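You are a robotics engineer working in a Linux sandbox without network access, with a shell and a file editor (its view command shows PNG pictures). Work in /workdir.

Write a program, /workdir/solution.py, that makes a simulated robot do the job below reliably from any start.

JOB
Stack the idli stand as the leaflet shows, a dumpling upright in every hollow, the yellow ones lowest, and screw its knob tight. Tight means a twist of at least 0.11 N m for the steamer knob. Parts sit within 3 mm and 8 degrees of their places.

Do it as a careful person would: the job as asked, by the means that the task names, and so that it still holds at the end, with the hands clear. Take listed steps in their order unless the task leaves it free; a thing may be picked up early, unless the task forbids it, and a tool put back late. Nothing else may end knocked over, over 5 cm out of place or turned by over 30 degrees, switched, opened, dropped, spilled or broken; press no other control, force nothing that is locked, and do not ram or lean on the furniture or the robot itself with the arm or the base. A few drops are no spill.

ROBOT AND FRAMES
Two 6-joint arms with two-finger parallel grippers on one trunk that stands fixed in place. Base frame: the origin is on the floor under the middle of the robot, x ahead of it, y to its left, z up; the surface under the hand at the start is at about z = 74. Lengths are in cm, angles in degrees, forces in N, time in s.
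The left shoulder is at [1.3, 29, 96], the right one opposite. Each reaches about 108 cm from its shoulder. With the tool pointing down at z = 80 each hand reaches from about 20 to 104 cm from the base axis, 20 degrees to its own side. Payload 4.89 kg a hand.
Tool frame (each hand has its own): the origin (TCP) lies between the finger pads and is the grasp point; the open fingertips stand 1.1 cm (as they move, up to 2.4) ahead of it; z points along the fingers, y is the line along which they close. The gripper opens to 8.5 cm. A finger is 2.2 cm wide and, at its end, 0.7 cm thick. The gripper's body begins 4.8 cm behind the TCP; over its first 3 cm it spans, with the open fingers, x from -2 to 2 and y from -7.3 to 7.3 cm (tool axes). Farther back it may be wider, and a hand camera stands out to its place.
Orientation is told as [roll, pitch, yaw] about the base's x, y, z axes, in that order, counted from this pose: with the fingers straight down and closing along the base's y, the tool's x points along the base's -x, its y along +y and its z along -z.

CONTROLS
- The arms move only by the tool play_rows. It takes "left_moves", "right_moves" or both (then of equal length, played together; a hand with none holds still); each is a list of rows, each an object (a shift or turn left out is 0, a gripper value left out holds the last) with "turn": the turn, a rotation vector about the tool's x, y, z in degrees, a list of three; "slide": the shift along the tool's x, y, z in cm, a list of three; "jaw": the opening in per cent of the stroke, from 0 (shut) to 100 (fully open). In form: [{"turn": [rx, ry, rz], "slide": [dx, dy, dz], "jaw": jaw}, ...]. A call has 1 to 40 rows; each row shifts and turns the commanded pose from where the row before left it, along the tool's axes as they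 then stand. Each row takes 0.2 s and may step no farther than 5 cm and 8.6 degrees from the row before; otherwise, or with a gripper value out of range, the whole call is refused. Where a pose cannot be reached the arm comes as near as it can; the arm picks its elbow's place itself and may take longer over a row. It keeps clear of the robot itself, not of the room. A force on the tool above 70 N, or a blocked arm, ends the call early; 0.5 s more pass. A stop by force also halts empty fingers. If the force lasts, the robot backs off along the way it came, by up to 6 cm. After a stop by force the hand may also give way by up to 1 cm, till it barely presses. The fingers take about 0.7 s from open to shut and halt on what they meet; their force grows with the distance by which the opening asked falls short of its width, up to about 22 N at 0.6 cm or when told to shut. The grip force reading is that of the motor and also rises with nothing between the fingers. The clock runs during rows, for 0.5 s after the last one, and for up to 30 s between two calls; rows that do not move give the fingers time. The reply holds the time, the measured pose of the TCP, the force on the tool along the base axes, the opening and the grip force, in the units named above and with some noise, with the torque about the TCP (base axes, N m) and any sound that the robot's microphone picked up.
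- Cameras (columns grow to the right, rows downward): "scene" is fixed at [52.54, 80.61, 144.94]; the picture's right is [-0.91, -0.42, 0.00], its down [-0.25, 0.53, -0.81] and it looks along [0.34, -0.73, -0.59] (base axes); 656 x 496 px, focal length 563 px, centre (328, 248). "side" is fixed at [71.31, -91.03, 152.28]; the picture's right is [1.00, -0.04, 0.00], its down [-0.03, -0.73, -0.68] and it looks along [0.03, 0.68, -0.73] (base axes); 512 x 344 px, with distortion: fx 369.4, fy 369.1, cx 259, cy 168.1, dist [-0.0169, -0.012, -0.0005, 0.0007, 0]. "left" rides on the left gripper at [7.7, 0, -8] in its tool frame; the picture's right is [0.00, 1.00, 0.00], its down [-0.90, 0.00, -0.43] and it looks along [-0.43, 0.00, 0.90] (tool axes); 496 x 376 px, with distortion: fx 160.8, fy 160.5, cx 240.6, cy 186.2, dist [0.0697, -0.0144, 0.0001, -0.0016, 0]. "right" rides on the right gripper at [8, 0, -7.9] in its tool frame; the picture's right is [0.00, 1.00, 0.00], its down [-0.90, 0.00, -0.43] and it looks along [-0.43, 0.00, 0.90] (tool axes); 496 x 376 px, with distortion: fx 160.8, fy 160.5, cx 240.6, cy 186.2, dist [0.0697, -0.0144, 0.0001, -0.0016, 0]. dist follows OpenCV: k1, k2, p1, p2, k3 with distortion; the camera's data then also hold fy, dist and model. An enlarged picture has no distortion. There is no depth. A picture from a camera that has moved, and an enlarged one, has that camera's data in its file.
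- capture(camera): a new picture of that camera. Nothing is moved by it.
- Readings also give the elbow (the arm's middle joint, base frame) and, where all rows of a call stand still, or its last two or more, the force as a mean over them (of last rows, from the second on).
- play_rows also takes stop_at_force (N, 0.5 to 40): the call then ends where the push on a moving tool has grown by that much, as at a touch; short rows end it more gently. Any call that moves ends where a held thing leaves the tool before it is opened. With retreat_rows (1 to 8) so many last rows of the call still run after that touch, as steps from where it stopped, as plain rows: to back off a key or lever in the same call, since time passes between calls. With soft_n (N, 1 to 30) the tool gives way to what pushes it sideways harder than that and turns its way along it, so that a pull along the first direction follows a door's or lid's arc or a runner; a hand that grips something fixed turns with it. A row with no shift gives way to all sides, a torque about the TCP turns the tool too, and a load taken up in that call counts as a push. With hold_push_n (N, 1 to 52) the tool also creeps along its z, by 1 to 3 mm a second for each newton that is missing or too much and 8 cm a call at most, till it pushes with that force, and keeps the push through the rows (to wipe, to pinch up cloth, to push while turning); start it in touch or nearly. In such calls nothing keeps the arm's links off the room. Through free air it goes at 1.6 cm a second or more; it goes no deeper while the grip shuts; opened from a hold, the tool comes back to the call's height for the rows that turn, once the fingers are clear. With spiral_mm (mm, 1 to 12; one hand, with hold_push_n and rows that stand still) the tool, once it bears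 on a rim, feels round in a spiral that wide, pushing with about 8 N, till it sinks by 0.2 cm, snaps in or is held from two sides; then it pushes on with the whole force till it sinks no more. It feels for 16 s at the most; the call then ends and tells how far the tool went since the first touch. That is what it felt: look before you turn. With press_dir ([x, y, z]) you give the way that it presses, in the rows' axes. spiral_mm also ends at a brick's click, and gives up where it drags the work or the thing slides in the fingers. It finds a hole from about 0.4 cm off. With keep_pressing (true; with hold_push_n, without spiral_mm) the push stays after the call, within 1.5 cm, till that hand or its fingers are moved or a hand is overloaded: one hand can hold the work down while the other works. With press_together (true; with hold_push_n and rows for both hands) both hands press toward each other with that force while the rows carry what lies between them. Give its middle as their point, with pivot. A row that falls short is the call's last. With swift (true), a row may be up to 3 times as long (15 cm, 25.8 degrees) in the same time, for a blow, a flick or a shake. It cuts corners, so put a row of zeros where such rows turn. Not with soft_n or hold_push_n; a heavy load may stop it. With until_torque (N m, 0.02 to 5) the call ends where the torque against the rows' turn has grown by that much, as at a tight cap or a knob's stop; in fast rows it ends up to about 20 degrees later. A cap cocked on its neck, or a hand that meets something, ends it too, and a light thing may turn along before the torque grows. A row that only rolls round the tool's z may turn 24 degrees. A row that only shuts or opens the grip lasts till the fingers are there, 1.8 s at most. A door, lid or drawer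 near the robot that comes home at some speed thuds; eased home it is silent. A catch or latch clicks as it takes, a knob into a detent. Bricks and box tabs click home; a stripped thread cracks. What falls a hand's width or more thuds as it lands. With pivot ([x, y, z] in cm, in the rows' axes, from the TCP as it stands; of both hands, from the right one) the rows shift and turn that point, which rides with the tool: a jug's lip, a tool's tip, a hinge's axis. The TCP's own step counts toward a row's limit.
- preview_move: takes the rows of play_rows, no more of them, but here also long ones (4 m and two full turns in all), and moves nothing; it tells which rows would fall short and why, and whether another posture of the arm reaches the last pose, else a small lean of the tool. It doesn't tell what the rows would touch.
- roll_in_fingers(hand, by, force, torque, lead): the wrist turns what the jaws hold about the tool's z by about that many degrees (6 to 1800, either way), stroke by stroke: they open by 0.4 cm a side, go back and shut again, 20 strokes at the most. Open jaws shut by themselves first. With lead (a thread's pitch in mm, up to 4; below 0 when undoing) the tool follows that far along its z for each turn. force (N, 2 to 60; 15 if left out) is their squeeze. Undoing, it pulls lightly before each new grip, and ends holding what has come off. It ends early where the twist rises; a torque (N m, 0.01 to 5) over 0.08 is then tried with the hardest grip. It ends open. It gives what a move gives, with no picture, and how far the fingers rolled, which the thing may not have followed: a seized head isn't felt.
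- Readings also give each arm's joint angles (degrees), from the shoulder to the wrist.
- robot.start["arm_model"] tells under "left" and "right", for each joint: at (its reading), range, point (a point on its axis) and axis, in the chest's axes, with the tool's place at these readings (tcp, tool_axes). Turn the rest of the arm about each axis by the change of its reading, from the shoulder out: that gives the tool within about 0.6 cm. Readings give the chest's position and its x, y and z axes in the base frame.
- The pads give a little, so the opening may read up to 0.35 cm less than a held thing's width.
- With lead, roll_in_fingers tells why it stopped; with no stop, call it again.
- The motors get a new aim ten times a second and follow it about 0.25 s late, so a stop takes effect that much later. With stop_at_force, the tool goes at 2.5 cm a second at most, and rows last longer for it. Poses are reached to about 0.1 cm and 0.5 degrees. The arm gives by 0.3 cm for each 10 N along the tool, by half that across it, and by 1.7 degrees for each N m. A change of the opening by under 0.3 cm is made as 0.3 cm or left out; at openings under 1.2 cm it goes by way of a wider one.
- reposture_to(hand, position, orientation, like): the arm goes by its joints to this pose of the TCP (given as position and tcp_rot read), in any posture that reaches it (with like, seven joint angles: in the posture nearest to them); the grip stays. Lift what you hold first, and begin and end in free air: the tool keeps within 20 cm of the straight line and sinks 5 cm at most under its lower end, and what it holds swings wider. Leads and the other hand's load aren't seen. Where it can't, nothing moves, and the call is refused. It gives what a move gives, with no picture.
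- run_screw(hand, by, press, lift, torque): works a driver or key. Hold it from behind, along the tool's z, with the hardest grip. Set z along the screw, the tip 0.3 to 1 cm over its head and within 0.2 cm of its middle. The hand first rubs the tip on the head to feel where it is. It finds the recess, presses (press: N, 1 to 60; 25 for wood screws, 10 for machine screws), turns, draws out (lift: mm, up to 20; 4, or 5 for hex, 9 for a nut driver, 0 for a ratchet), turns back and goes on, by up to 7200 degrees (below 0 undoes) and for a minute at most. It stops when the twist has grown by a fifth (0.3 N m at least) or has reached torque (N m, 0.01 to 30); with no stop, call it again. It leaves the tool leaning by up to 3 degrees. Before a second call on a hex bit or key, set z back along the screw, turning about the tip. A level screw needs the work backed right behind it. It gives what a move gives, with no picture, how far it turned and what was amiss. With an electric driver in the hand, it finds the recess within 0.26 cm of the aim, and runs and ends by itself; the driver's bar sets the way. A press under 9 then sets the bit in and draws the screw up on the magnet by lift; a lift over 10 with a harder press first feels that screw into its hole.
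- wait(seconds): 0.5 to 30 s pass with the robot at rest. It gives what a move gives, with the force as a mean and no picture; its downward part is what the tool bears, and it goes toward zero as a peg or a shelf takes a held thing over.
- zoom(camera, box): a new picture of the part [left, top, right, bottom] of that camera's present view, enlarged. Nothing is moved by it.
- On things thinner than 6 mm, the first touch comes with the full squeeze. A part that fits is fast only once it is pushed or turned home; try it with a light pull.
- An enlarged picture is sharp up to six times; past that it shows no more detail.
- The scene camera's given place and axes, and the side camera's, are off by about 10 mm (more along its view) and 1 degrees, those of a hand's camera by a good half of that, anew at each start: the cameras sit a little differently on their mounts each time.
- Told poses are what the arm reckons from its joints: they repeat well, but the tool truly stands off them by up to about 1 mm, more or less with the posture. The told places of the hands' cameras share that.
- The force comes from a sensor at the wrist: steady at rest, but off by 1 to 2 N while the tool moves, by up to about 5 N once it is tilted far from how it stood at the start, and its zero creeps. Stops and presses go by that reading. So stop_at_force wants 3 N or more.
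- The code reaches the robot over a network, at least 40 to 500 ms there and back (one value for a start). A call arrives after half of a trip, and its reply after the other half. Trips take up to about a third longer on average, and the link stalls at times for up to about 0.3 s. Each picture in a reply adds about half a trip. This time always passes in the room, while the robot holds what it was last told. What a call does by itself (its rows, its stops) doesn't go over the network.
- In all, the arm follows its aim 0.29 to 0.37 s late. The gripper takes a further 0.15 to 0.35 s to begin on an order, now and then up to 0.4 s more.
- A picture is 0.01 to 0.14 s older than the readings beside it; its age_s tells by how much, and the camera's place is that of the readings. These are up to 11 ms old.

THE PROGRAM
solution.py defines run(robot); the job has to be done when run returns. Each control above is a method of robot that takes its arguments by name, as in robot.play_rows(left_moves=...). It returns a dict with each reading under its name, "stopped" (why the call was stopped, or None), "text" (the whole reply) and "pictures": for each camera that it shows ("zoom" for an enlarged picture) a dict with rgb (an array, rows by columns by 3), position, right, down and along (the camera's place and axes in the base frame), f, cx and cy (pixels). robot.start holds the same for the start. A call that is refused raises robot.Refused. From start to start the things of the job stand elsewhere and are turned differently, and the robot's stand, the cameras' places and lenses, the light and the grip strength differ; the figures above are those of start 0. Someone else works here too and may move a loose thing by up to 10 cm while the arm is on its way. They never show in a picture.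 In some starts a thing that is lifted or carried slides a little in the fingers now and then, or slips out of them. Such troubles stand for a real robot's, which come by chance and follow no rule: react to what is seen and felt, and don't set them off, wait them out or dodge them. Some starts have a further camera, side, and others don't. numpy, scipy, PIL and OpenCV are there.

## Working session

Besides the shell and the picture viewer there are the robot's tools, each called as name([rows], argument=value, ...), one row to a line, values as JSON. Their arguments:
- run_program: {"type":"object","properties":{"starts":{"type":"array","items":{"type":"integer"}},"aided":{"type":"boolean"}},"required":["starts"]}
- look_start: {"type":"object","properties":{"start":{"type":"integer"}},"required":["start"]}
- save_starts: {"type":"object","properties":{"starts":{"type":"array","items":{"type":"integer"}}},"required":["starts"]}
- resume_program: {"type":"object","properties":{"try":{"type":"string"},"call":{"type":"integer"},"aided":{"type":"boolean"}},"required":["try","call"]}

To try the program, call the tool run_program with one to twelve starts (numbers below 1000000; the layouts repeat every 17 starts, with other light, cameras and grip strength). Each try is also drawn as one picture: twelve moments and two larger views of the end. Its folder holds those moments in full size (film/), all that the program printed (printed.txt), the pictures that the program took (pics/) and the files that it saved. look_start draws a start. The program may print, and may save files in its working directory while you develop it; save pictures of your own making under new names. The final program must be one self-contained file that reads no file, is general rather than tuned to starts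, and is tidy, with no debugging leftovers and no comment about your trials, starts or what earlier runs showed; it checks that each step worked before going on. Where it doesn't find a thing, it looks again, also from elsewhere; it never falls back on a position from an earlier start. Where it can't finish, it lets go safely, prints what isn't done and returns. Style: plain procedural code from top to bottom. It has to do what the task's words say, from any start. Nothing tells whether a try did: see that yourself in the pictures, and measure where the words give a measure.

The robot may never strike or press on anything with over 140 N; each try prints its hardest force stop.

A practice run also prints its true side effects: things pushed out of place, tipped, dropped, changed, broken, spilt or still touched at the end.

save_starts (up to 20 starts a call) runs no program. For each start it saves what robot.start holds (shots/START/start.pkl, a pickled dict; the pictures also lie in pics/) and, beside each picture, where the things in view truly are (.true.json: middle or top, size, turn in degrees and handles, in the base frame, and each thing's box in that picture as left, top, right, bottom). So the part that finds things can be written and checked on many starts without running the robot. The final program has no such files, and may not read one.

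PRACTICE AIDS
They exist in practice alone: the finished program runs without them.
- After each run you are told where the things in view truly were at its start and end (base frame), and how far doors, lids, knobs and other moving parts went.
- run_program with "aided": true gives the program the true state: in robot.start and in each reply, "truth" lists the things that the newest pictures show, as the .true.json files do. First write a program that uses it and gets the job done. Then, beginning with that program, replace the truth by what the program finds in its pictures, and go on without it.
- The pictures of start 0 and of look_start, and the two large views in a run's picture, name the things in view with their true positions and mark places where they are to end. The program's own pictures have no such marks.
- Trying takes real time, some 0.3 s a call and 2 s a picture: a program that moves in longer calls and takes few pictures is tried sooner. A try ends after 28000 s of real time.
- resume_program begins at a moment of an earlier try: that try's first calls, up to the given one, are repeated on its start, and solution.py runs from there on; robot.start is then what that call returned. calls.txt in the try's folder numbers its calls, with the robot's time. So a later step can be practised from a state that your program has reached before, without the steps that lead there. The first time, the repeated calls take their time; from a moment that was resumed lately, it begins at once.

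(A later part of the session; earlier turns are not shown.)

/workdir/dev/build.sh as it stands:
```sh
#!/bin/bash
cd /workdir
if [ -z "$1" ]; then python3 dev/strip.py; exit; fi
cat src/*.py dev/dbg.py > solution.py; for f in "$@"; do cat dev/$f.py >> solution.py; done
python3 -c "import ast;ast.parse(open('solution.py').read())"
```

```bash
cd /workdir; cat src/70_handling.py
```

```text
# ---------------------------------------------------------------- picking up and putting down

def hands_for(place):
    return sorted(HANDS, key=lambda hand: span(S["shoulder"][hand], place) + (8 if hand == "left" else 0))


def room_for(hand, pose, opening, skip):
    """The clearance at a pose and on the way down to it; below zero if it is out of reach or the stand hides the thing."""
    if not (reachable(hand, pose) and reachable(hand, shifted(pose, 6 * UP))):
        return -9.0
    if isinstance(skip, dict) and "shape" in skip and behind_stand((pose @ mount_of(hand))[:3, 3] + 3.5 * UP, skip["at"], 0.8):
        return -9.0
    room = clearance(hand, pose, opening, skip)
    if room > 0:
        way = glide(hand, drawn_in(hand, raised(pose)), shifted(pose, 6 * UP)) + [shifted(pose, 3 * UP)]
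        room = min([room] + [clearance(hand, step, opening, skip) for step in way])
    return room


def best_pose(hand, poses, opening, skip, enough=1.0, least=0.25):
    """Of some poses, one with room round it that stretches the arm and turns the wrist little. Or None."""
    def effort(pose):
        stretch, twist, _, _ = posture(hand, pose)
        return abs(twist - posture(hand, S["aim"][hand])[1]) + 12 * max(0, stretch - 74) + 2 * max(0, abs(twist) - 145)

    best, most = None, least
    for pose in sorted((pose for pose in poses if reachable(hand, pose)), key=effort):
        room = room_for(hand, pose, opening, skip)
        if room >= enough:
            return pose
        if room > most + 0.1 * (best is not None):
            best, most = pose, room
    return best


def all_round(place, pitch, point, first=0.0):
    return [tool_pose(place, 0, pitch, first + turn, point) for turn in range(0, 360, 10)]


def drop_from_list(thing):
    S["things"] = [other for other in S["things"] if other is not thing]


def listed(*kinds):
    return [thing for thing in S["things"] if thing["kind"] in kinds]


def kind_of(shape):
    return "spacer" if shape in SPACER_HEIGHT else shape


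def find(shape):
    """A loose thing that may have a shape, just seen from above, and the hand that saw it.

    Those nearest the stand come first. Spacers and the knob are easily taken for each other when they lie on their sides.
    """
    kinds = ("spacer", "knob", "stray") if shape in RESTING else (shape,)
    for shift in ((0, 0), (-6, 9), (5, -9), None):
        for _ in range(6):
            things = [thing for thing in listed(*kinds) if thing.get("shape", shape) == shape]
            if not things:
                break
            thing = min(things, key=lambda thing: span(thing["at"], S["foot"]["at"]) + 200 * thing.get("misses", 0)
                        + 300 * (thing["kind"] != kind_of(shape)))
            hand = hands_for(thing["at"])[0]
            scan(hand, thing["at"], 22 if shape == "plate" else 16)
            if any(thing is other for other in S["things"]):
                thing["misses"] = thing.get("misses", 0) + 1
                return thing, hand
        if shift is not None:
            take_stock(survey_views(shift))
    raise Failed("no %s was found" % NAMES[shape])


def free_spots(hand, margin):
    """Bare places on the table, those first that are near a hand and handy for both."""
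    spots = np.array([at_height((x, y), 0.5) for x in range(50, 110, 2) for y in range(-70, 60, 2)])
    inner = np.all([charted(S["top"], spots + (margin + 2) * heading(a)) for a in range(0, 360, 45)], axis=0)
    room = np.minimum(gaps(spots), board_gap(spots) + 1.0)
    stand, own, other, way = (np.linalg.norm((spots - place)[:, :2], axis=1) for place in (
        S.get("home", S["foot"]["at"]), S["shoulder"][hand], S["shoulder"][other_hand(hand)], S["aim"][hand][:3, 3]))
    room = np.minimum(room, stand - PLATE_RADIUS - 1)
    cost = np.abs(own - 70) + 2 * np.maximum(other - 77, 0) + 0.3 * way - 3 * np.minimum(room, margin + 4)
    return [at_height(spots[i], 0) for i in np.argsort(cost) if inner[i] and room[i] > margin]


def lift(hand, height, step=2.5):
    move(hand, [shifted(S["aim"][hand], height * UP)], step)


def touch_free(hand, pose, force=6.0):
    """A short, slow move on which nothing should be touched."""
    if follow(hand, [pose], 1.0, stop_at_force=force):
        raise Failed("the %s hand met something: %s" % (hand, S["reply"]["stopped"]))
    follow(hand, [pose])
    if np.linalg.norm(pose_of(hand)[:3, 3] - pose[:3, 3]) > 0.6:
        raise Failed("the %s hand does not get to its place" % hand)


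def tilt_of(axis):
    return np.degrees(np.arccos(np.clip(axis[2], -1, 1)))


def depth_below(shape, axis):
    """How far a thing's lowest point lies below its middle."""
    across, up = np.vstack(PROFILES[shape]).T
    return (across * np.hypot(axis[0], axis[1]) - (up - WAIST[shape]) * axis[2]).max()


def side_views(hand, thing, count, rise):
    """Pictures of a thing from different sides, where little else is in the way or behind it."""
    middle, home = thing["at"], bearing(S["shoulder"][hand] - thing["at"])

    def murk(choice):
        steeper, way = choice
        line = middle + np.linspace(-7, 25, 33)[:, None] * (heading(way) + (rise + steeper) * UP)
        line[:, 2] = np.maximum(line[:, 2], S["table"] + 0.5)
        near = np.maximum(2.5 - gaps(line, thing), 0)
        return near[:7].max() + 2 * near[7:].max() + 2 * (not charted(S["top"], line[:1])[0]) + abs(wrap(way - home)) / 300 + 6 * steeper

    views, taken, spoilt = [], [], []
    for steeper, way in sorted(itertools.product((0, 0.3, 0.7), range(0, 360, 15)), key=murk):
        new = all(50 < abs(wrap(way - other)) < 140 for other in taken) and all(abs(wrap(way - other)) > 20 for other in spoilt)
        if len(views) < count and len(spoilt) < 4 and new:
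            eye = middle + 29 * unit(heading(way) + (rise + steeper) * UP)
            pose = viewpoint(hand, middle, eye, 3, pitches=(-40, -30, -15, 0, 15), yaws=way + np.arange(160, 201, 20))
            if pose is not None and span((pose @ mount_of(hand))[:3, 3], eye) < 4:
                travel(hand, pose, opening=STROKE)
                view = look(hand, middle, 3.4)
                if thing["kind"] in DUMPLINGS and len(outline(view, middle, thing["kind"])) < 30:
                    trace(view, "spoilt", way, steeper)
                    spoilt.append(way)
                else:
                    views.append(view)
                    taken.append(way)
    if not views:
        raise Failed("a thing cannot be seen from the side")
    return views


def top_view(hand, thing):
    out = heading(bearing(thing["at"] - S["foot"]["at"])) * (6 if span(thing["at"], S["foot"]["at"]) < 15 else 0)
    view = go_and_see(hand, thing["at"], at_height(thing["at"] + out, 26), 3.4)
    if view is None:
        raise Failed("a thing cannot be seen from above")
    return view


def spacer_top(view, top, reach):
    """The middle of a standing spacer's top near a guess, and a score up to 1."""
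    return rings(view, frame(top), [BORE_RADIUS, SPACER_RADIUS - 0.02], reach, 0.02)


def resting_poses():
    """The shapes of the spacers and the knob, each with the ways its axis may point as it rests on a level surface."""
    return [(shape, np.cos(np.radians(tilt)) * UP + np.sin(np.radians(tilt)) * heading(way))
            for shape in RESTING for tilt in RESTING[shape]
            for way in (range(0, 360 if shape == "knob" else 180, 10) if tilt % 180 else [0])]


def best_rest(views, guess):
    """Which resting pose, on the table or the board, fits a view from above and others best: score, shape, axis, middle."""
    above, bases, choices = views[0], S["table"] + np.array([0, BOARD_HEIGHT]), []
    for shape, axis in resting_poses():
        centre = guess + (WAIST[shape] - np.vstack(PROFILES[shape])[:, 1].max() / 2) * axis * [1, 1, 0]
        start = onto_plane(above, project(above, centre), (bases[0] + depth_below(shape, axis)) * UP)
        choices.append((*silhouette(above, shape, start, axis, 1.7, 0.06)[::-1], shape, axis))
    choices.sort(key=lambda choice: -choice[0] - 0.3 * (abs(choice[3][2]) > 0.99))
    fits = []
    for (_, middle, shape, axis), base in itertools.product(choices[:8], bases):
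        height = (base + depth_below(shape, axis)) * UP
        middle, score = silhouette(above, shape, onto_plane(above, project(above, middle), height), axis, 0.3)
        middle = onto_plane(above, project(above, middle), height)
        fits.append((np.mean([score] + [silhouette(view, shape, middle, axis, 0.3)[1] for view in views[1:]]), shape, axis, middle))
    trace(above, "rests", guess, sorted([(round(float(f[0]), 2), f[1], round(tilt_of(f[2])), round(f[3][2] - 74, 1)) for f in fits])[::-1][:3])
    for view in views[1:]: save_quiet(view, "rests", guess)
    return max(fits, key=lambda fit: fit[0])


def dumpling_pose(views, kind, guess):
    """The axis and the middle of a dumpling, from its outlines in a view from above and others."""
    eyes = np.array([view["camera"][:3, 3] for view in views])
    for view in views: save_quiet(view, "exam " + kind, guess)
    middle = guess
    for tries in (0, 0, 5):
        fits = [fit for fit in fit_shape(kind, views, middle, tries) if tilt_of(fit[1]) < 168]
        if not fits:
            raise Failed("a dumpling is not where it was seen")
        misfit, axis, middles = min(fits, key=lambda fit: fit[0] - 0.002 * (tilt_of(fit[1]) < UPRIGHT))
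        middle = meeting(eyes, unit(middles - eyes))
    trace(None, "fit", kind, "%.3f" % misfit, tilt_of(axis), middle, middle[2] - S["table"] - depth_below(kind, axis), sorted({(round(f[0], 3), round(tilt_of(f[1]))) for f in fits if f[1] @ axis < 0.9})[:1])
    if misfit > 0.06:
        raise Failed("a dumpling is not where it was seen")
    axis = UP if tilt_of(axis) < UPRIGHT else axis
    base = BOARD_HEIGHT if middle[2] - S["table"] - depth_below(kind, axis) > BOARD_HEIGHT / 2 else 0.0
    height = max(base + depth_below(kind, axis), 0.0 if axis is UP else middle[2] - S["table"])
    return axis, onto_plane(views[0], project(views[0], middles[0]), at_height(middle, height))


def examine(hand, thing):
    """Notes a small thing's shape, its middle and the way its axis points."""
    kind, views = thing["kind"], [top_view(hand, thing)]
    if kind in DUMPLINGS:
        views += side_views(hand, thing, 2, 0.38 if kind == "round" else 0.6)
        axis, middle = dumpling_pose(views, kind, thing["at"])
        thing.update(shape=kind, axis=axis, at=middle)
        return
    views += side_views(hand, thing, 1, 0.8)
    score, shape, axis, middle = best_rest(views, thing["at"])
    if score < 0.45:
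        raise Failed("a part is not where it was seen")
    thing.update(kind=kind_of(shape), shape=shape, axis=axis, at=middle)


def sight(hand, shape, middle, axis):
    """The middle of a thing that the hand is about to grip, as its camera sees it from there."""
    view = look(hand, middle, 3.4)
    seen, score = silhouette(view, shape, middle, axis, 0.9)
    if abs(unit(seen - view["camera"][:3, 3])[2]) > 0.7:
        seen = onto_plane(view, project(view, seen), middle)
    trace(view, "sight", shape, seen - middle, score)
    if score < 0.35:
        raise Failed("a thing is no longer where it was seen")
    return seen


def squeeze(hand, shape):
    """Shuts the fingers on a thing. A dumpling is only just held, a trifle more firmly each time that it has slid out."""
    if shape in DUMPLINGS:
        opening = SOFT_GRIP - np.interp(S["slid"], (0, 2, 4, 5, 8), (0.0, 0.03, 0.03, 0.1, 0.16))
        set_jaw(hand, opening + 0.33)
        set_jaw(hand, opening)
        note(hand, S["robot"].wait(seconds=0.5))
    else:
        set_jaw(hand, 0.0)
    trace(None, "squeeze", S["slid"], opening_of(hand), reading(hand, "grasp_force"))


def fullness(view, shape, middle):
    """How much of a circle that fits into a dumpling has the dough's colour, where that is most near a place."""
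    rgb, valid, grid = flatten(view, facing(view, middle), 2.6, 0.05)
    ticks = np.arange(-1.5, 1.51, 0.05)
    circle = (np.abs(np.hypot(ticks, ticks[:, None]) - 1.42) < 0.05).astype(np.float32)
    dough, seen = (cv2.filter2D(mask.astype(np.float32), -1, circle / circle.sum())
                   for mask in (valid & hues(rgb)["yellow" if shape == "round" else "grey"], valid))
    return (dough / np.maximum(seen, 0.5))[np.linalg.norm(grid, axis=-1) < 0.9].max()


def dumpling_in_hand(hand):
    """Whether the camera shows a dumpling between the fingers. Notes where it lies there, and how it looks."""
    held, tool = S["held"][hand], pose_of(hand)
    middle, axis = apply(tool, held["point"]), tool[:3, :3] @ held["axis"]
    view = look(hand, middle, 3.4)
    there = fullness(view, held["shape"], middle) > (0.95 if held["shape"] == "round" else 0.83)
    if "edges" in held and held["shape"] == "pointed":
        seen, score = match_edges(view, facing(view, middle), held["edges"], 0.9, 0.04)
        there = there and score > 0.17 + 0.15 * np.linalg.norm(seen - middle)
    else:
        seen, score = silhouette(view, held["shape"], middle, axis, 0.9)
    trace(view, "held dumpling", middle, (seen - middle) @ tool[:3, :3], score, fullness(view, held["shape"], middle), there, opening_of(hand))
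    if not there:
        S["slid"] += 1
        return False
    edges, grid = edge_field(view, facing(view, seen), 2.0, 0.04)
    held.update(point=apply(np.linalg.inv(tool), seen), edges=edges * (np.linalg.norm(grid, axis=-1) < 1.95))
    return True


def holds(hand):
    """Whether a hand still has what it took."""
    shape = S["held"][hand]["shape"]
    if shape in DUMPLINGS:
        return dumpling_in_hand(hand)
    least, most = (0.15, 1.0) if shape == "plate" else np.add(WIDTH[shape], (-0.5, 0.4))
    return least < opening_of(hand) < most and reading(hand, "grasp_force") > 1.0


def check_grip(hand):
    if not holds(hand):
        raise Failed("the %s hand does not hold its part" % hand)


def grasp(hand, thing):
    """Shuts the fingers, which stand round a small thing, and notes how they hold it."""
    shape, tool = thing["shape"], pose_of(hand)
    _, pitch, yaw = angles_of(hand, tool)
    point, axis = apply(np.linalg.inv(tool), thing["at"]) * [1, 0, 1], tool[:3, :3].T @ thing["axis"]
    S["held"][hand] = {"shape": shape, "kind": thing["kind"], "point": point, "axis": axis,
                       "pitch": pitch - np.degrees(np.arctan2(thing["axis"] @ heading(yaw), thing["axis"][2]))}
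    sideways = unit(np.cross(axis, (0, 1, 0)))
    S["load"][hand] = point + np.array([radius * np.array(way) + (up - WAIST[shape]) * axis for radius, up in np.vstack(PROFILES[shape])
                                        for way in ((0, 1, 0), (0, -1, 0), sideways, -sideways)])
    drop_from_list(thing)
    squeeze(hand, shape)


def take(hand, thing, pose):
    """Picks up an examined thing at a pose of the tool."""
    travel(hand, shifted(pose, 3.5 * UP), opening=WIDTH[thing["shape"]] + 1.7)
    seen = sight(hand, thing["shape"], thing["at"], thing["axis"])
    pose, thing["at"] = shifted(pose, seen - thing["at"]), seen
    move(hand, [shifted(pose, 2.5 * UP)])
    touch_free(hand, pose)
    grasp(hand, thing)
    out = heading(bearing(seen - S["foot"]["at"])) * np.clip(12.5 - span(seen, S["foot"]["at"]), 0, 1.5) * bool(S["tiers"])
    move(hand, [shifted(pose, out + 0.7 * UP), shifted(pose, out + 5.0 * UP)], 1.2)
    check_grip(hand)


def carry(hand, goal, step=2.0):
    """Brings a held thing to a pose, no higher over the things on the way than it has to go."""
    def clear(pose):
        load = apply(pose, S["load"][hand])
        below = min(gaps(load).min(), board_gap(load).min(), load[:, 2].min() - S["table"] - 1.0)
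        return min(below, clearance(hand, pose, opening_of(hand))) > 1.0

    start, needs = S["aim"][hand], []
    poses = [start] + glide(hand, start, goal, 2.0)
    for pose in poses:
        heights = np.arange(min(start[2, 3], goal[2, 3]), S["table"] + TRAVEL_HEIGHT + 1)
        needs.append(next((z for z in heights if clear(drawn_in(hand, shifted(pose, (z - pose[2, 3]) * UP)))), heights[-1]))
    needs[0], needs[-1] = start[2, 3], min(needs[-1], goal[2, 3])
    way = [drawn_in(hand, shifted(pose, (z - pose[2, 3]) * UP)) for pose, z in zip(poses, ndimage.maximum_filter1d(needs, 3))]
    trace(None, "carry", (np.array(needs) - S["table"]).round().astype(int))
    move(hand, way + [goal], step + 0.3)


def let_go(hand, opening, back):
    """Opens the fingers and draws them back by a shift."""
    set_jaw(hand, opening)
    S["held"].pop(hand, None)
    S["load"][hand] = np.zeros((0, 3))
    move(hand, [shifted(S["aim"][hand], back)], 1.5)


def put_down(hand, spots):
    """Sets a held small thing down on one of some bare places, as upright as the wrist allows."""
    held = S["held"][hand]
    shape, opening = held["shape"], WIDTH[held["shape"]] + 1.2
    for pitch in sorted(np.append(PITCHES, np.clip(held["pitch"], PITCHES[0], PITCHES[-1])), key=lambda p: abs(p - held["pitch"])):
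        axis = tool_pose((0, 0, 0), 0, pitch, 0)[:3, :3] @ held["axis"]
        for spot in spots[:12:3] + spots[12::max(1, len(spots) // 8)]:
            middle = spot + (depth_below(shape, axis) + 0.15) * UP
            pose = best_pose(hand, all_round(middle, pitch, held["point"]), opening, None, enough=0.5)
            if pose is not None:
                carry(hand, shifted(pose, 2 * UP))
                follow(hand, [pose], 0.5, stop_at_force=3.5)
                let_go(hand, opening, 5 * UP)
                S["things"].append({"kind": held["kind"], "at": at_height(spot, 1.7)})
                trace(look(hand, middle, 4), "put down", pitch, tilt_of(axis), spot)
                return S["things"][-1]
    raise Failed("there is no room to put a thing down")


def any_grip(thing):
    """A hand and a pose to take a thing, from which the wrist can turn it as nearly upright as may be."""
    shape, axis, choices = thing["shape"], thing["axis"], []
    point, ground = np.array(GRIP_POINT[shape]) * [0, 0, 1], thing["at"][2] - depth_below(shape, axis)
    for yaw, pitch in itertools.product(bearing(axis) + np.arange(0, 360, 10), PITCHES):
        side = abs(axis @ heading(yaw + 90))
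        last = pitch - np.degrees(np.arctan2(axis @ heading(yaw), axis[2]))
        if side < 0.45:
            beyond = max(0, last - PITCHES[-1], PITCHES[0] - last)
            pose = tool_pose(thing["at"], 0, pitch, yaw, point)
            pose = shifted(pose, max(0.0, ground + 0.1 - apply(pose, hand_points(WIDTH[shape]))[:, 2].min()) * UP)
            choices.append((beyond + 150 * side + (abs(pitch - 25) + abs(last - 25)) / 20, pose))
    for _, pose in sorted(choices, key=lambda choice: choice[0]):
        for hand in hands_for(thing["at"]):
            if room_for(hand, pose, WIDTH[shape] + 1.7, thing) > 0.4:
                return hand, pose
    raise Failed("there is no room to grip a %s" % NAMES[shape])


def rehouse(thing):
    """Moves an examined thing to a bare and handy place, and stands it up as far as one turn of the wrist goes."""
    hand, pose = any_grip(thing)
    take(hand, thing, pose)
    return put_down(hand, free_spots(hand, 5.0) or free_spots(hand, 3.0))


def fetch(shape, pitches, goal, skip):
    """Picks up a thing standing upright, with a hand that can bring it to a goal. Returns that hand."""
    for _ in range(10):
        thing, hand = find(shape)
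        examine(hand, thing)
        upright = tilt_of(thing["axis"]) < UPRIGHT
        if upright and thing["shape"] != shape:
            thing["misses"] = 0
            continue
        for hand, pitch in itertools.product(hands_for(thing["at"]), pitches) if upright else ():
            pose = best_pose(hand, all_round(thing["at"], pitch, GRIP_POINT[shape]), WIDTH[shape] + 1.7, thing)
            ends = all_round(goal + WAIST[shape] * UP, pitch, GRIP_POINT[shape])
            if pose is not None and best_pose(hand, ends, WIDTH[shape] + 0.4, skip, least=-0.5 if skip == "rod" else 0.05) is not None:
                take(hand, thing, pose)
                return hand
        rehouse(thing)["misses"] = -1
    raise Failed("no %s could be picked up" % NAMES[shape])
```

```bash
cd /workdir; cat src/75_stand.py src/95_main.py; cat dev/dbg.py; dev/build.sh full
```

```text
# ---------------------------------------------------------------- the stand

def see_stand(hand):
    """Whether a hand's camera sees the stand where it was known to be. Notes where it is."""
    radius, height = (PLATE_RADIUS, S["tiers"][-1]["deck"] + RIM_HEIGHT) if S["tiers"] else (FOOT_RADIUS, 0.2)
    rim = at_height(S["foot"]["at"], height)
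    for reach, cell in ((1.5, 0.06), (12.0, 0.1)):
        view = look(hand, rim, radius + reach)
        place, score = rings(view, frame(rim), [radius], reach, cell)
        trace(view, "stand", place - rim, score)
        if score > 0.4:
            S["foot"]["at"] = place
            return span(place, rim) < 1.5
    return False


def see_tip(hand):
    """The rod's tip as a hand's camera sees it from where it is."""
    tip = at_height(S["foot"]["at"], ROD_HEIGHT)
    view = look(hand, tip, 1.0)
    place, score = rings(view, frame(tip), [TIP_RADIUS, ROD_RADIUS], 0.3, 0.0125)
    trace(view, "tip", place - tip, score)
    return place if score > 0.3 else tip


def over_stand(hand, height=ROD_HEIGHT + 22, other_poses=()):
    """Takes a hand's camera over the rod, clear of the other arm at some poses, and notes where the stand is."""
    for _ in range(3):
        foot = S["foot"]["at"]
        away = heading(bearing(foot - other_poses[0][:3, 3])) if other_poses else np.zeros(3)
        for off in (3, 5, 7, 9, 12):
            pose = viewpoint(hand, at_height(foot, ROD_HEIGHT - 4), at_height(foot + off * away, height), 6, other_poses=other_poses)
            if pose is not None:
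                break
        else:
            raise Failed("the %s hand cannot look down on the stand" % hand)
        trace(None, "over", off)
        travel(hand, pose, opening=STROKE, beside=bool(other_poses))
        if see_stand(hand):
            return
    raise Failed("the stand was not found")


def knob_stretch(hand, place):
    """How far an arm has to stretch to hold the knob over a stand at a place."""
    return posture(hand, tool_pose(at_height(place, ROD_HEIGHT + 5), 0, 0, 0))[0]


def handy(place, margin=0.8):
    """Whether one hand reaches the knob, and both reach the plates, on a stand at a place."""
    rims = [knob_stretch(hand, place + PLATE_RADIUS * heading(bearing(S["shoulder"][hand] - place))) + 1 for hand in HANDS]
    return max(min(knob_stretch(hand, place) for hand in HANDS), *rims) < FULL_REACH - margin


def crowding(place):
    """The loose things that would be in the way of a stand at a place."""
    reach = {"plate": 2 * PLATE_RADIUS + 0.3, "spacer": PLATE_RADIUS + 1.3}
    return [thing for thing in S["things"]
            if thing is not S["foot"] and span(thing["at"], place) < reach.get(thing["kind"], PLATE_RADIUS + 1.8)]


def home_for_foot():
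    """The place nearest to the foot where the stand is in reach and has room."""
    foot, choices = S["foot"]["at"], []
    for shift in itertools.product(np.arange(-20.0, 8), np.arange(-16.0, 17), [0.0]):
        place = at_height(foot + shift, 0.2)
        rim = place + (FOOT_RADIUS + 0.5) * np.array([heading(a) for a in range(0, 360, 15)])
        if handy(place, 1.6) and board_gap(rim).min() > -0.5 and charted(S["top"], rim).all() and leaflet_gap(rim).min() > 3:
            near = {thing["kind"] + str(id(thing)) for a in (0, 90, 180, 270) for thing in crowding(place + 0.7 * heading(a))}
            choices.append((span(place, foot) + sum(60 if name.startswith("plate") else 6 for name in near), place))
    if not choices:
        raise Failed("there is no place in reach for the stand")
    return min(choices, key=lambda choice: choice[0])[1]


def move_foot(place):
    """Takes the bare foot by its rod and carries it low over the table to a place."""
    hand, point = hands_for(S["foot"]["at"])[0], (0, 0, 1.5)
    over_stand(hand)
    grip = at_height(see_tip(hand), 10)
    shift = at_height(place, 10) - grip
    pose = best_pose(hand, [pose for pose in all_round(grip, LEAN, point) if reachable(hand, shifted(pose, shift))], 3.0, S["foot"])
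    if pose is None:
        raise Failed("there is no room to grip the rod")
    travel(hand, raised(pose), opening=3.0)
    if not see_stand(hand) or span(S["foot"]["at"], grip) > 0.6:
        raise Failed("the foot has moved")
    touch_free(hand, pose)
    set_jaw(hand, 0.0)
    try:
        move(hand, [shifted(pose, 0.5 * UP), shifted(pose, shift + 0.5 * UP)], 0.6)
        follow(hand, [shifted(pose, shift)], 0.25, stop_at_force=5.0)
    finally:
        S["foot"]["at"] = apply(pose_of(hand), point)
        let_go(hand, 3.0, 8 * UP)


def settle_stand():
    """Sees to it that the stand is in reach of both hands and that nothing stands where the plates go."""
    for _ in range(8):
        over_stand(hands_for(S["foot"]["at"])[0])
        place = S["foot"]["at"] if handy(S["foot"]["at"]) else home_for_foot()
        near = [thing for thing in crowding(place) if thing["kind"] != "plate"]
        trace(None, "settle", S["foot"]["at"], place, [(t["kind"], t["at"]) for t in near])
        S["home"] = place
        if near:
            hand = hands_for(near[0]["at"])[0]
            scan(hand, near[0]["at"])
            if any(near[0] is thing for thing in crowding(place)):
                examine(hand, near[0])
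                rehouse(near[0])
        elif handy(S["foot"]["at"]):
            return
        else:
            move_foot(place)
    raise Failed("no room could be made for the stand")


# ---------------------------------------------------------------- spacers

def thread_spacer(shape):
    """Threads a spacer on the rod and lets it down on the stack."""
    height, above = SPACER_HEIGHT[shape], SPACER_HEIGHT[shape] - WAIST[shape]
    low = max(S["stack"] + WAIST[shape] + 0.3, ROD_HEIGHT - 9.3)
    hand = fetch(shape, (LEAN, 50), at_height(S["foot"]["at"], low - WAIST[shape]), "rod")
    held = S["held"][hand]
    for _ in range(3):
        end = best_pose(hand, all_round(at_height(S["foot"]["at"], low), held["pitch"], held["point"]), 3.0, "rod", least=-0.5)
        if end is None:
            raise Failed("there is no room to put the spacer on the rod")
        hover = shifted(end, (ROD_HEIGHT + WAIST[shape] + 1.5 - low) * UP)
        carry(hand, shifted(hover, 2.6 * heading(bearing(-hover[:3, 2]))))
        check_grip(hand)
        if see_stand(hand):
            break
    else:
        raise Failed("the stand was not found")
    tip, top = see_tip(hand), apply(pose_of(hand), held["point"]) + above * UP
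    view = look(hand, top, 1.6)
    found = [spacer_top(view, onto_plane(view, project(view, top), top - sunk * UP), 0.5) for sunk in np.arange(0, 1.3, 0.3)]
    trace(view, "spacer held", np.array([f[1] for f in found]), found[0][0] - top)
    top, score = max(found, key=lambda pair: pair[1])
    check_grip(hand)
    if score < 0.3:
        raise Failed("the spacer is not seen in the hand")
    hover = shifted(S["aim"][hand], tip - top + (height + 0.5) * UP)
    move(hand, [shifted(hover, 0.7 * UP), hover], 1.5)
    save_quiet(look(hand, tip, 1.5), "hover")
    if follow(hand, [shifted(hover, -1.7 * UP)], 0.3, stop_at_force=4.0):
        note(hand, S["robot"].play_rows(**{hand + "_moves": [{}, {}]}, hold_push_n=6, spiral_mm=4,
                                        press_dir=(-S["aim"][hand][2, :3]).tolist()))
        trace(None, "spiral", S["reply"]["text"][:300])
        if pose_of(hand)[2, 3] > hover[2, 3] - 1.0:
            raise Failed("the spacer did not go on the rod")
    follow(hand, [shifted(S["aim"][hand], (end[2, 3] - S["aim"][hand][2, 3]) * UP)], 1.0, stop_at_force=6.0)
    let_go(hand, 3.0, -3.5 * S["aim"][hand][:3, 2])


def spacer_is_on(shape):
    """Whether a spacer lies on the stack, seen at a slant. Notes the stack's new height."""
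    hand = hands_for(S["foot"]["at"])[0]
    over_stand(hand)
    top, middle = (at_height(S["foot"]["at"], S["stack"] + height) for height in (SPACER_HEIGHT[shape], WAIST[shape]))
    eye = at_height(top + 16 * heading(bearing(S["shoulder"][hand] - top)), ROD_HEIGHT + 20)
    view = go_and_see(hand, top, eye, 3.5, pitches=(0, 20, -15))
    if view is None:
        raise Failed("the stand cannot be seen from the side")
    scores = rings(view, frame(top), [SPACER_RADIUS - 0.02], 0.3, 0.02)[1], silhouette(view, shape, middle, UP, 0.3)[1]
    trace(view, "spacer on", scores)
    if np.mean(scores) < 0.3:
        return False
    S["stack"] += SPACER_HEIGHT[shape]
    return True


# ---------------------------------------------------------------- the job

def empty_hands():
    """Puts down on the table what the hands hold."""
    for hand in HANDS:
        note(hand, S["robot"].wait(seconds=0.5))
    for hand, held in list(S["held"].items()):
        if held["shape"] not in DUMPLINGS and not holds(hand):
            trace(look(hand, pose_of(hand)[:3, 3], 30), "lost")
            let_go(hand, opening_of(hand) + 1.0, 3 * UP)
            continue
        park(other_hand(hand))
        if held["shape"] == "plate":
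            put_plate_back(hand)
        else:
            put_down(hand, free_spots(hand, 5.0) or free_spots(hand, 3.0))


def see_to(name, step, check, *arguments):
    """Does a step and checks it. If it did not work, looks the table over and goes at it again. True once it is done."""
    S["slid"] = 0
    for S["attempt"] in range(12):
        try:
            if S["attempt"]:
                empty_hands()
                if "foot" in S:
                    take_stock(survey_views())
                    trace(None, "stock", [(t["kind"][:2], t["at"][:2].round().astype(int).tolist()) for t in S["things"]])
                if check is not None and check(*arguments):
                    return True
            step(*arguments)
            if check is None or check(*arguments):
                return True
            raise Failed("it is not as it should be")
        except (S["robot"].Refused, *TROUBLES) as trouble:
            print("%s: %s" % (name, trouble))
            trace(None, "FAILED", name, trouble, "" if isinstance(trouble, Failed) else "EXC " + __import__("traceback").format_exc()[-900:])
    return False


def leaflet_steps():
    """The steps of the job in their order, each with its name, its check and what both are told."""
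    steps = [("finding the parts", get_bearings, None), ("room for the stand", settle_stand, None),
             ("spacer 1", thread_spacer, spacer_is_on, "short"), ("room for the plates", settle_stand, None)]
    for tier, kind in enumerate(LAYERS, 1):
        steps += [("plate %d" % tier, thread_plate, plate_is_on), ("dumplings of plate %d" % tier, fill_plate, plate_is_full, kind),
                  ("spacer %d" % (tier + 1), thread_spacer, spacer_is_on, "long" if tier < len(LAYERS) else "short")]
    return steps + [("knob", start_knob, knob_is_on), ("tightening", tighten_knob, knob_is_tight)]


def run(robot):
    set_up(robot)
    steps = leaflet_steps()
    while steps and see_to(*steps[0]):
        steps.pop(0)
    try:
        empty_hands()
        for hand in HANDS:
            park(hand)
    except (robot.Refused, *TROUBLES) as trouble:
        print("clearing the hands: %s" % trouble)
    if steps:
        print("Not done: " + ", ".join(step[0] for step in steps))


import pickle, time, os
np.set_printoptions(precision=2,suppress=True,linewidth=200,legacy='1.25')
D={'n':0,'calls':0,'log':None}
def save(view,name,**kw):
    if view is None: return
    v={k:x for k,x in view.items() if k not in('rgb','free','raw')}; v.update(kw); v['white']=S['white'][view['hand']].copy()
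    v['png']=cv2.imencode('.png',view['raw'][:,:,::-1])[1]
    pickle.dump(v,open(name+'.pkl','wb'))
def fmt(a):
    if isinstance(a,(float,np.floating)): return '%.2f'%a
    if isinstance(a,tuple): return ' '.join(fmt(x) for x in a)
    return str(a)
def trace(view,name,*args):
    D['n']+=1
    save(view,'v%03d_%s'%(D['n'],name.replace(' ','_')),args=args)
    if D['log'] is None: D['log']=open('log.txt','w')
    D['log'].write('%d c%d t%.0f %s %s\n'%(D['n'],D['calls'],S['reply'].get('time_s',0),name,fmt(args))); D['log'].flush()
def save_quiet(view,name,*args):
    D['n']+=1; save(view,'v%03d_%s'%(D['n'],name.replace(' ','_')),args=args)
class Counting:
    def __init__(s,r): s.r=r; s.start=r.start; s.Refused=r.Refused
    def __getattr__(s,n):
        f=getattr(s.r,n)
        def g(**k):
            D['calls']+=1; r=f(**k)
            if 'truth' in r: D['truth']=r['truth']
            if r.get('stopped') or 'sound' in r.get('text','').lower(): trace(None,'REPLY',n,str(r.get('stopped'))[:70],[l for l in r['text'].split('\n') if 'sound' in l.lower()],[(r.get(h+'_opening'),r.get(h+'_grasp_force'),r.get(h+'_force')) for h in HANDS])
            return r
        return g
def checkpoint(name):
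    st={k:v for k,v in S.items() if k not in('robot','reply') and not isinstance(k,tuple)}
    st['lens']={h:{k:(v if k!='rgb' else v[:,:,:1]*0) for k,v in S['robot'].start['pictures'][h].items()} for h in HANDS}
    pickle.dump((st,D['calls']),open('state_%s.pkl'%name,'wb')); trace(None,'CHECKPOINT',name)
def restore(robot,path):
    st,calls=pickle.load(open(path,'rb')); S.clear(); S.update(st); S.setdefault('held',{}); S['robot']=Counting(robot); D['calls']=calls
    S['robot'].start=dict(robot.start,pictures=st['lens']); S['reply']=S['robot'].wait(seconds=0.5)
def drift(hand):
    off=np.linalg.inv(S["aim"][hand])@pose_of(hand)
    if D.get('dl') is None: D['dl']=open('drift.txt','w')
    import sys; fr=sys._getframe(2); names=[]
    while fr and len(names)<3: names.append(fr.f_code.co_name); fr=fr.f_back
    D['dl'].write('%d %s %.2f %.2f %s %s\n'%(D['calls'],hand,np.linalg.norm(off[:3,3]),np.linalg.norm(turn_of(off)),off[:3,3],' '.join(names))); D['dl'].flush()
```

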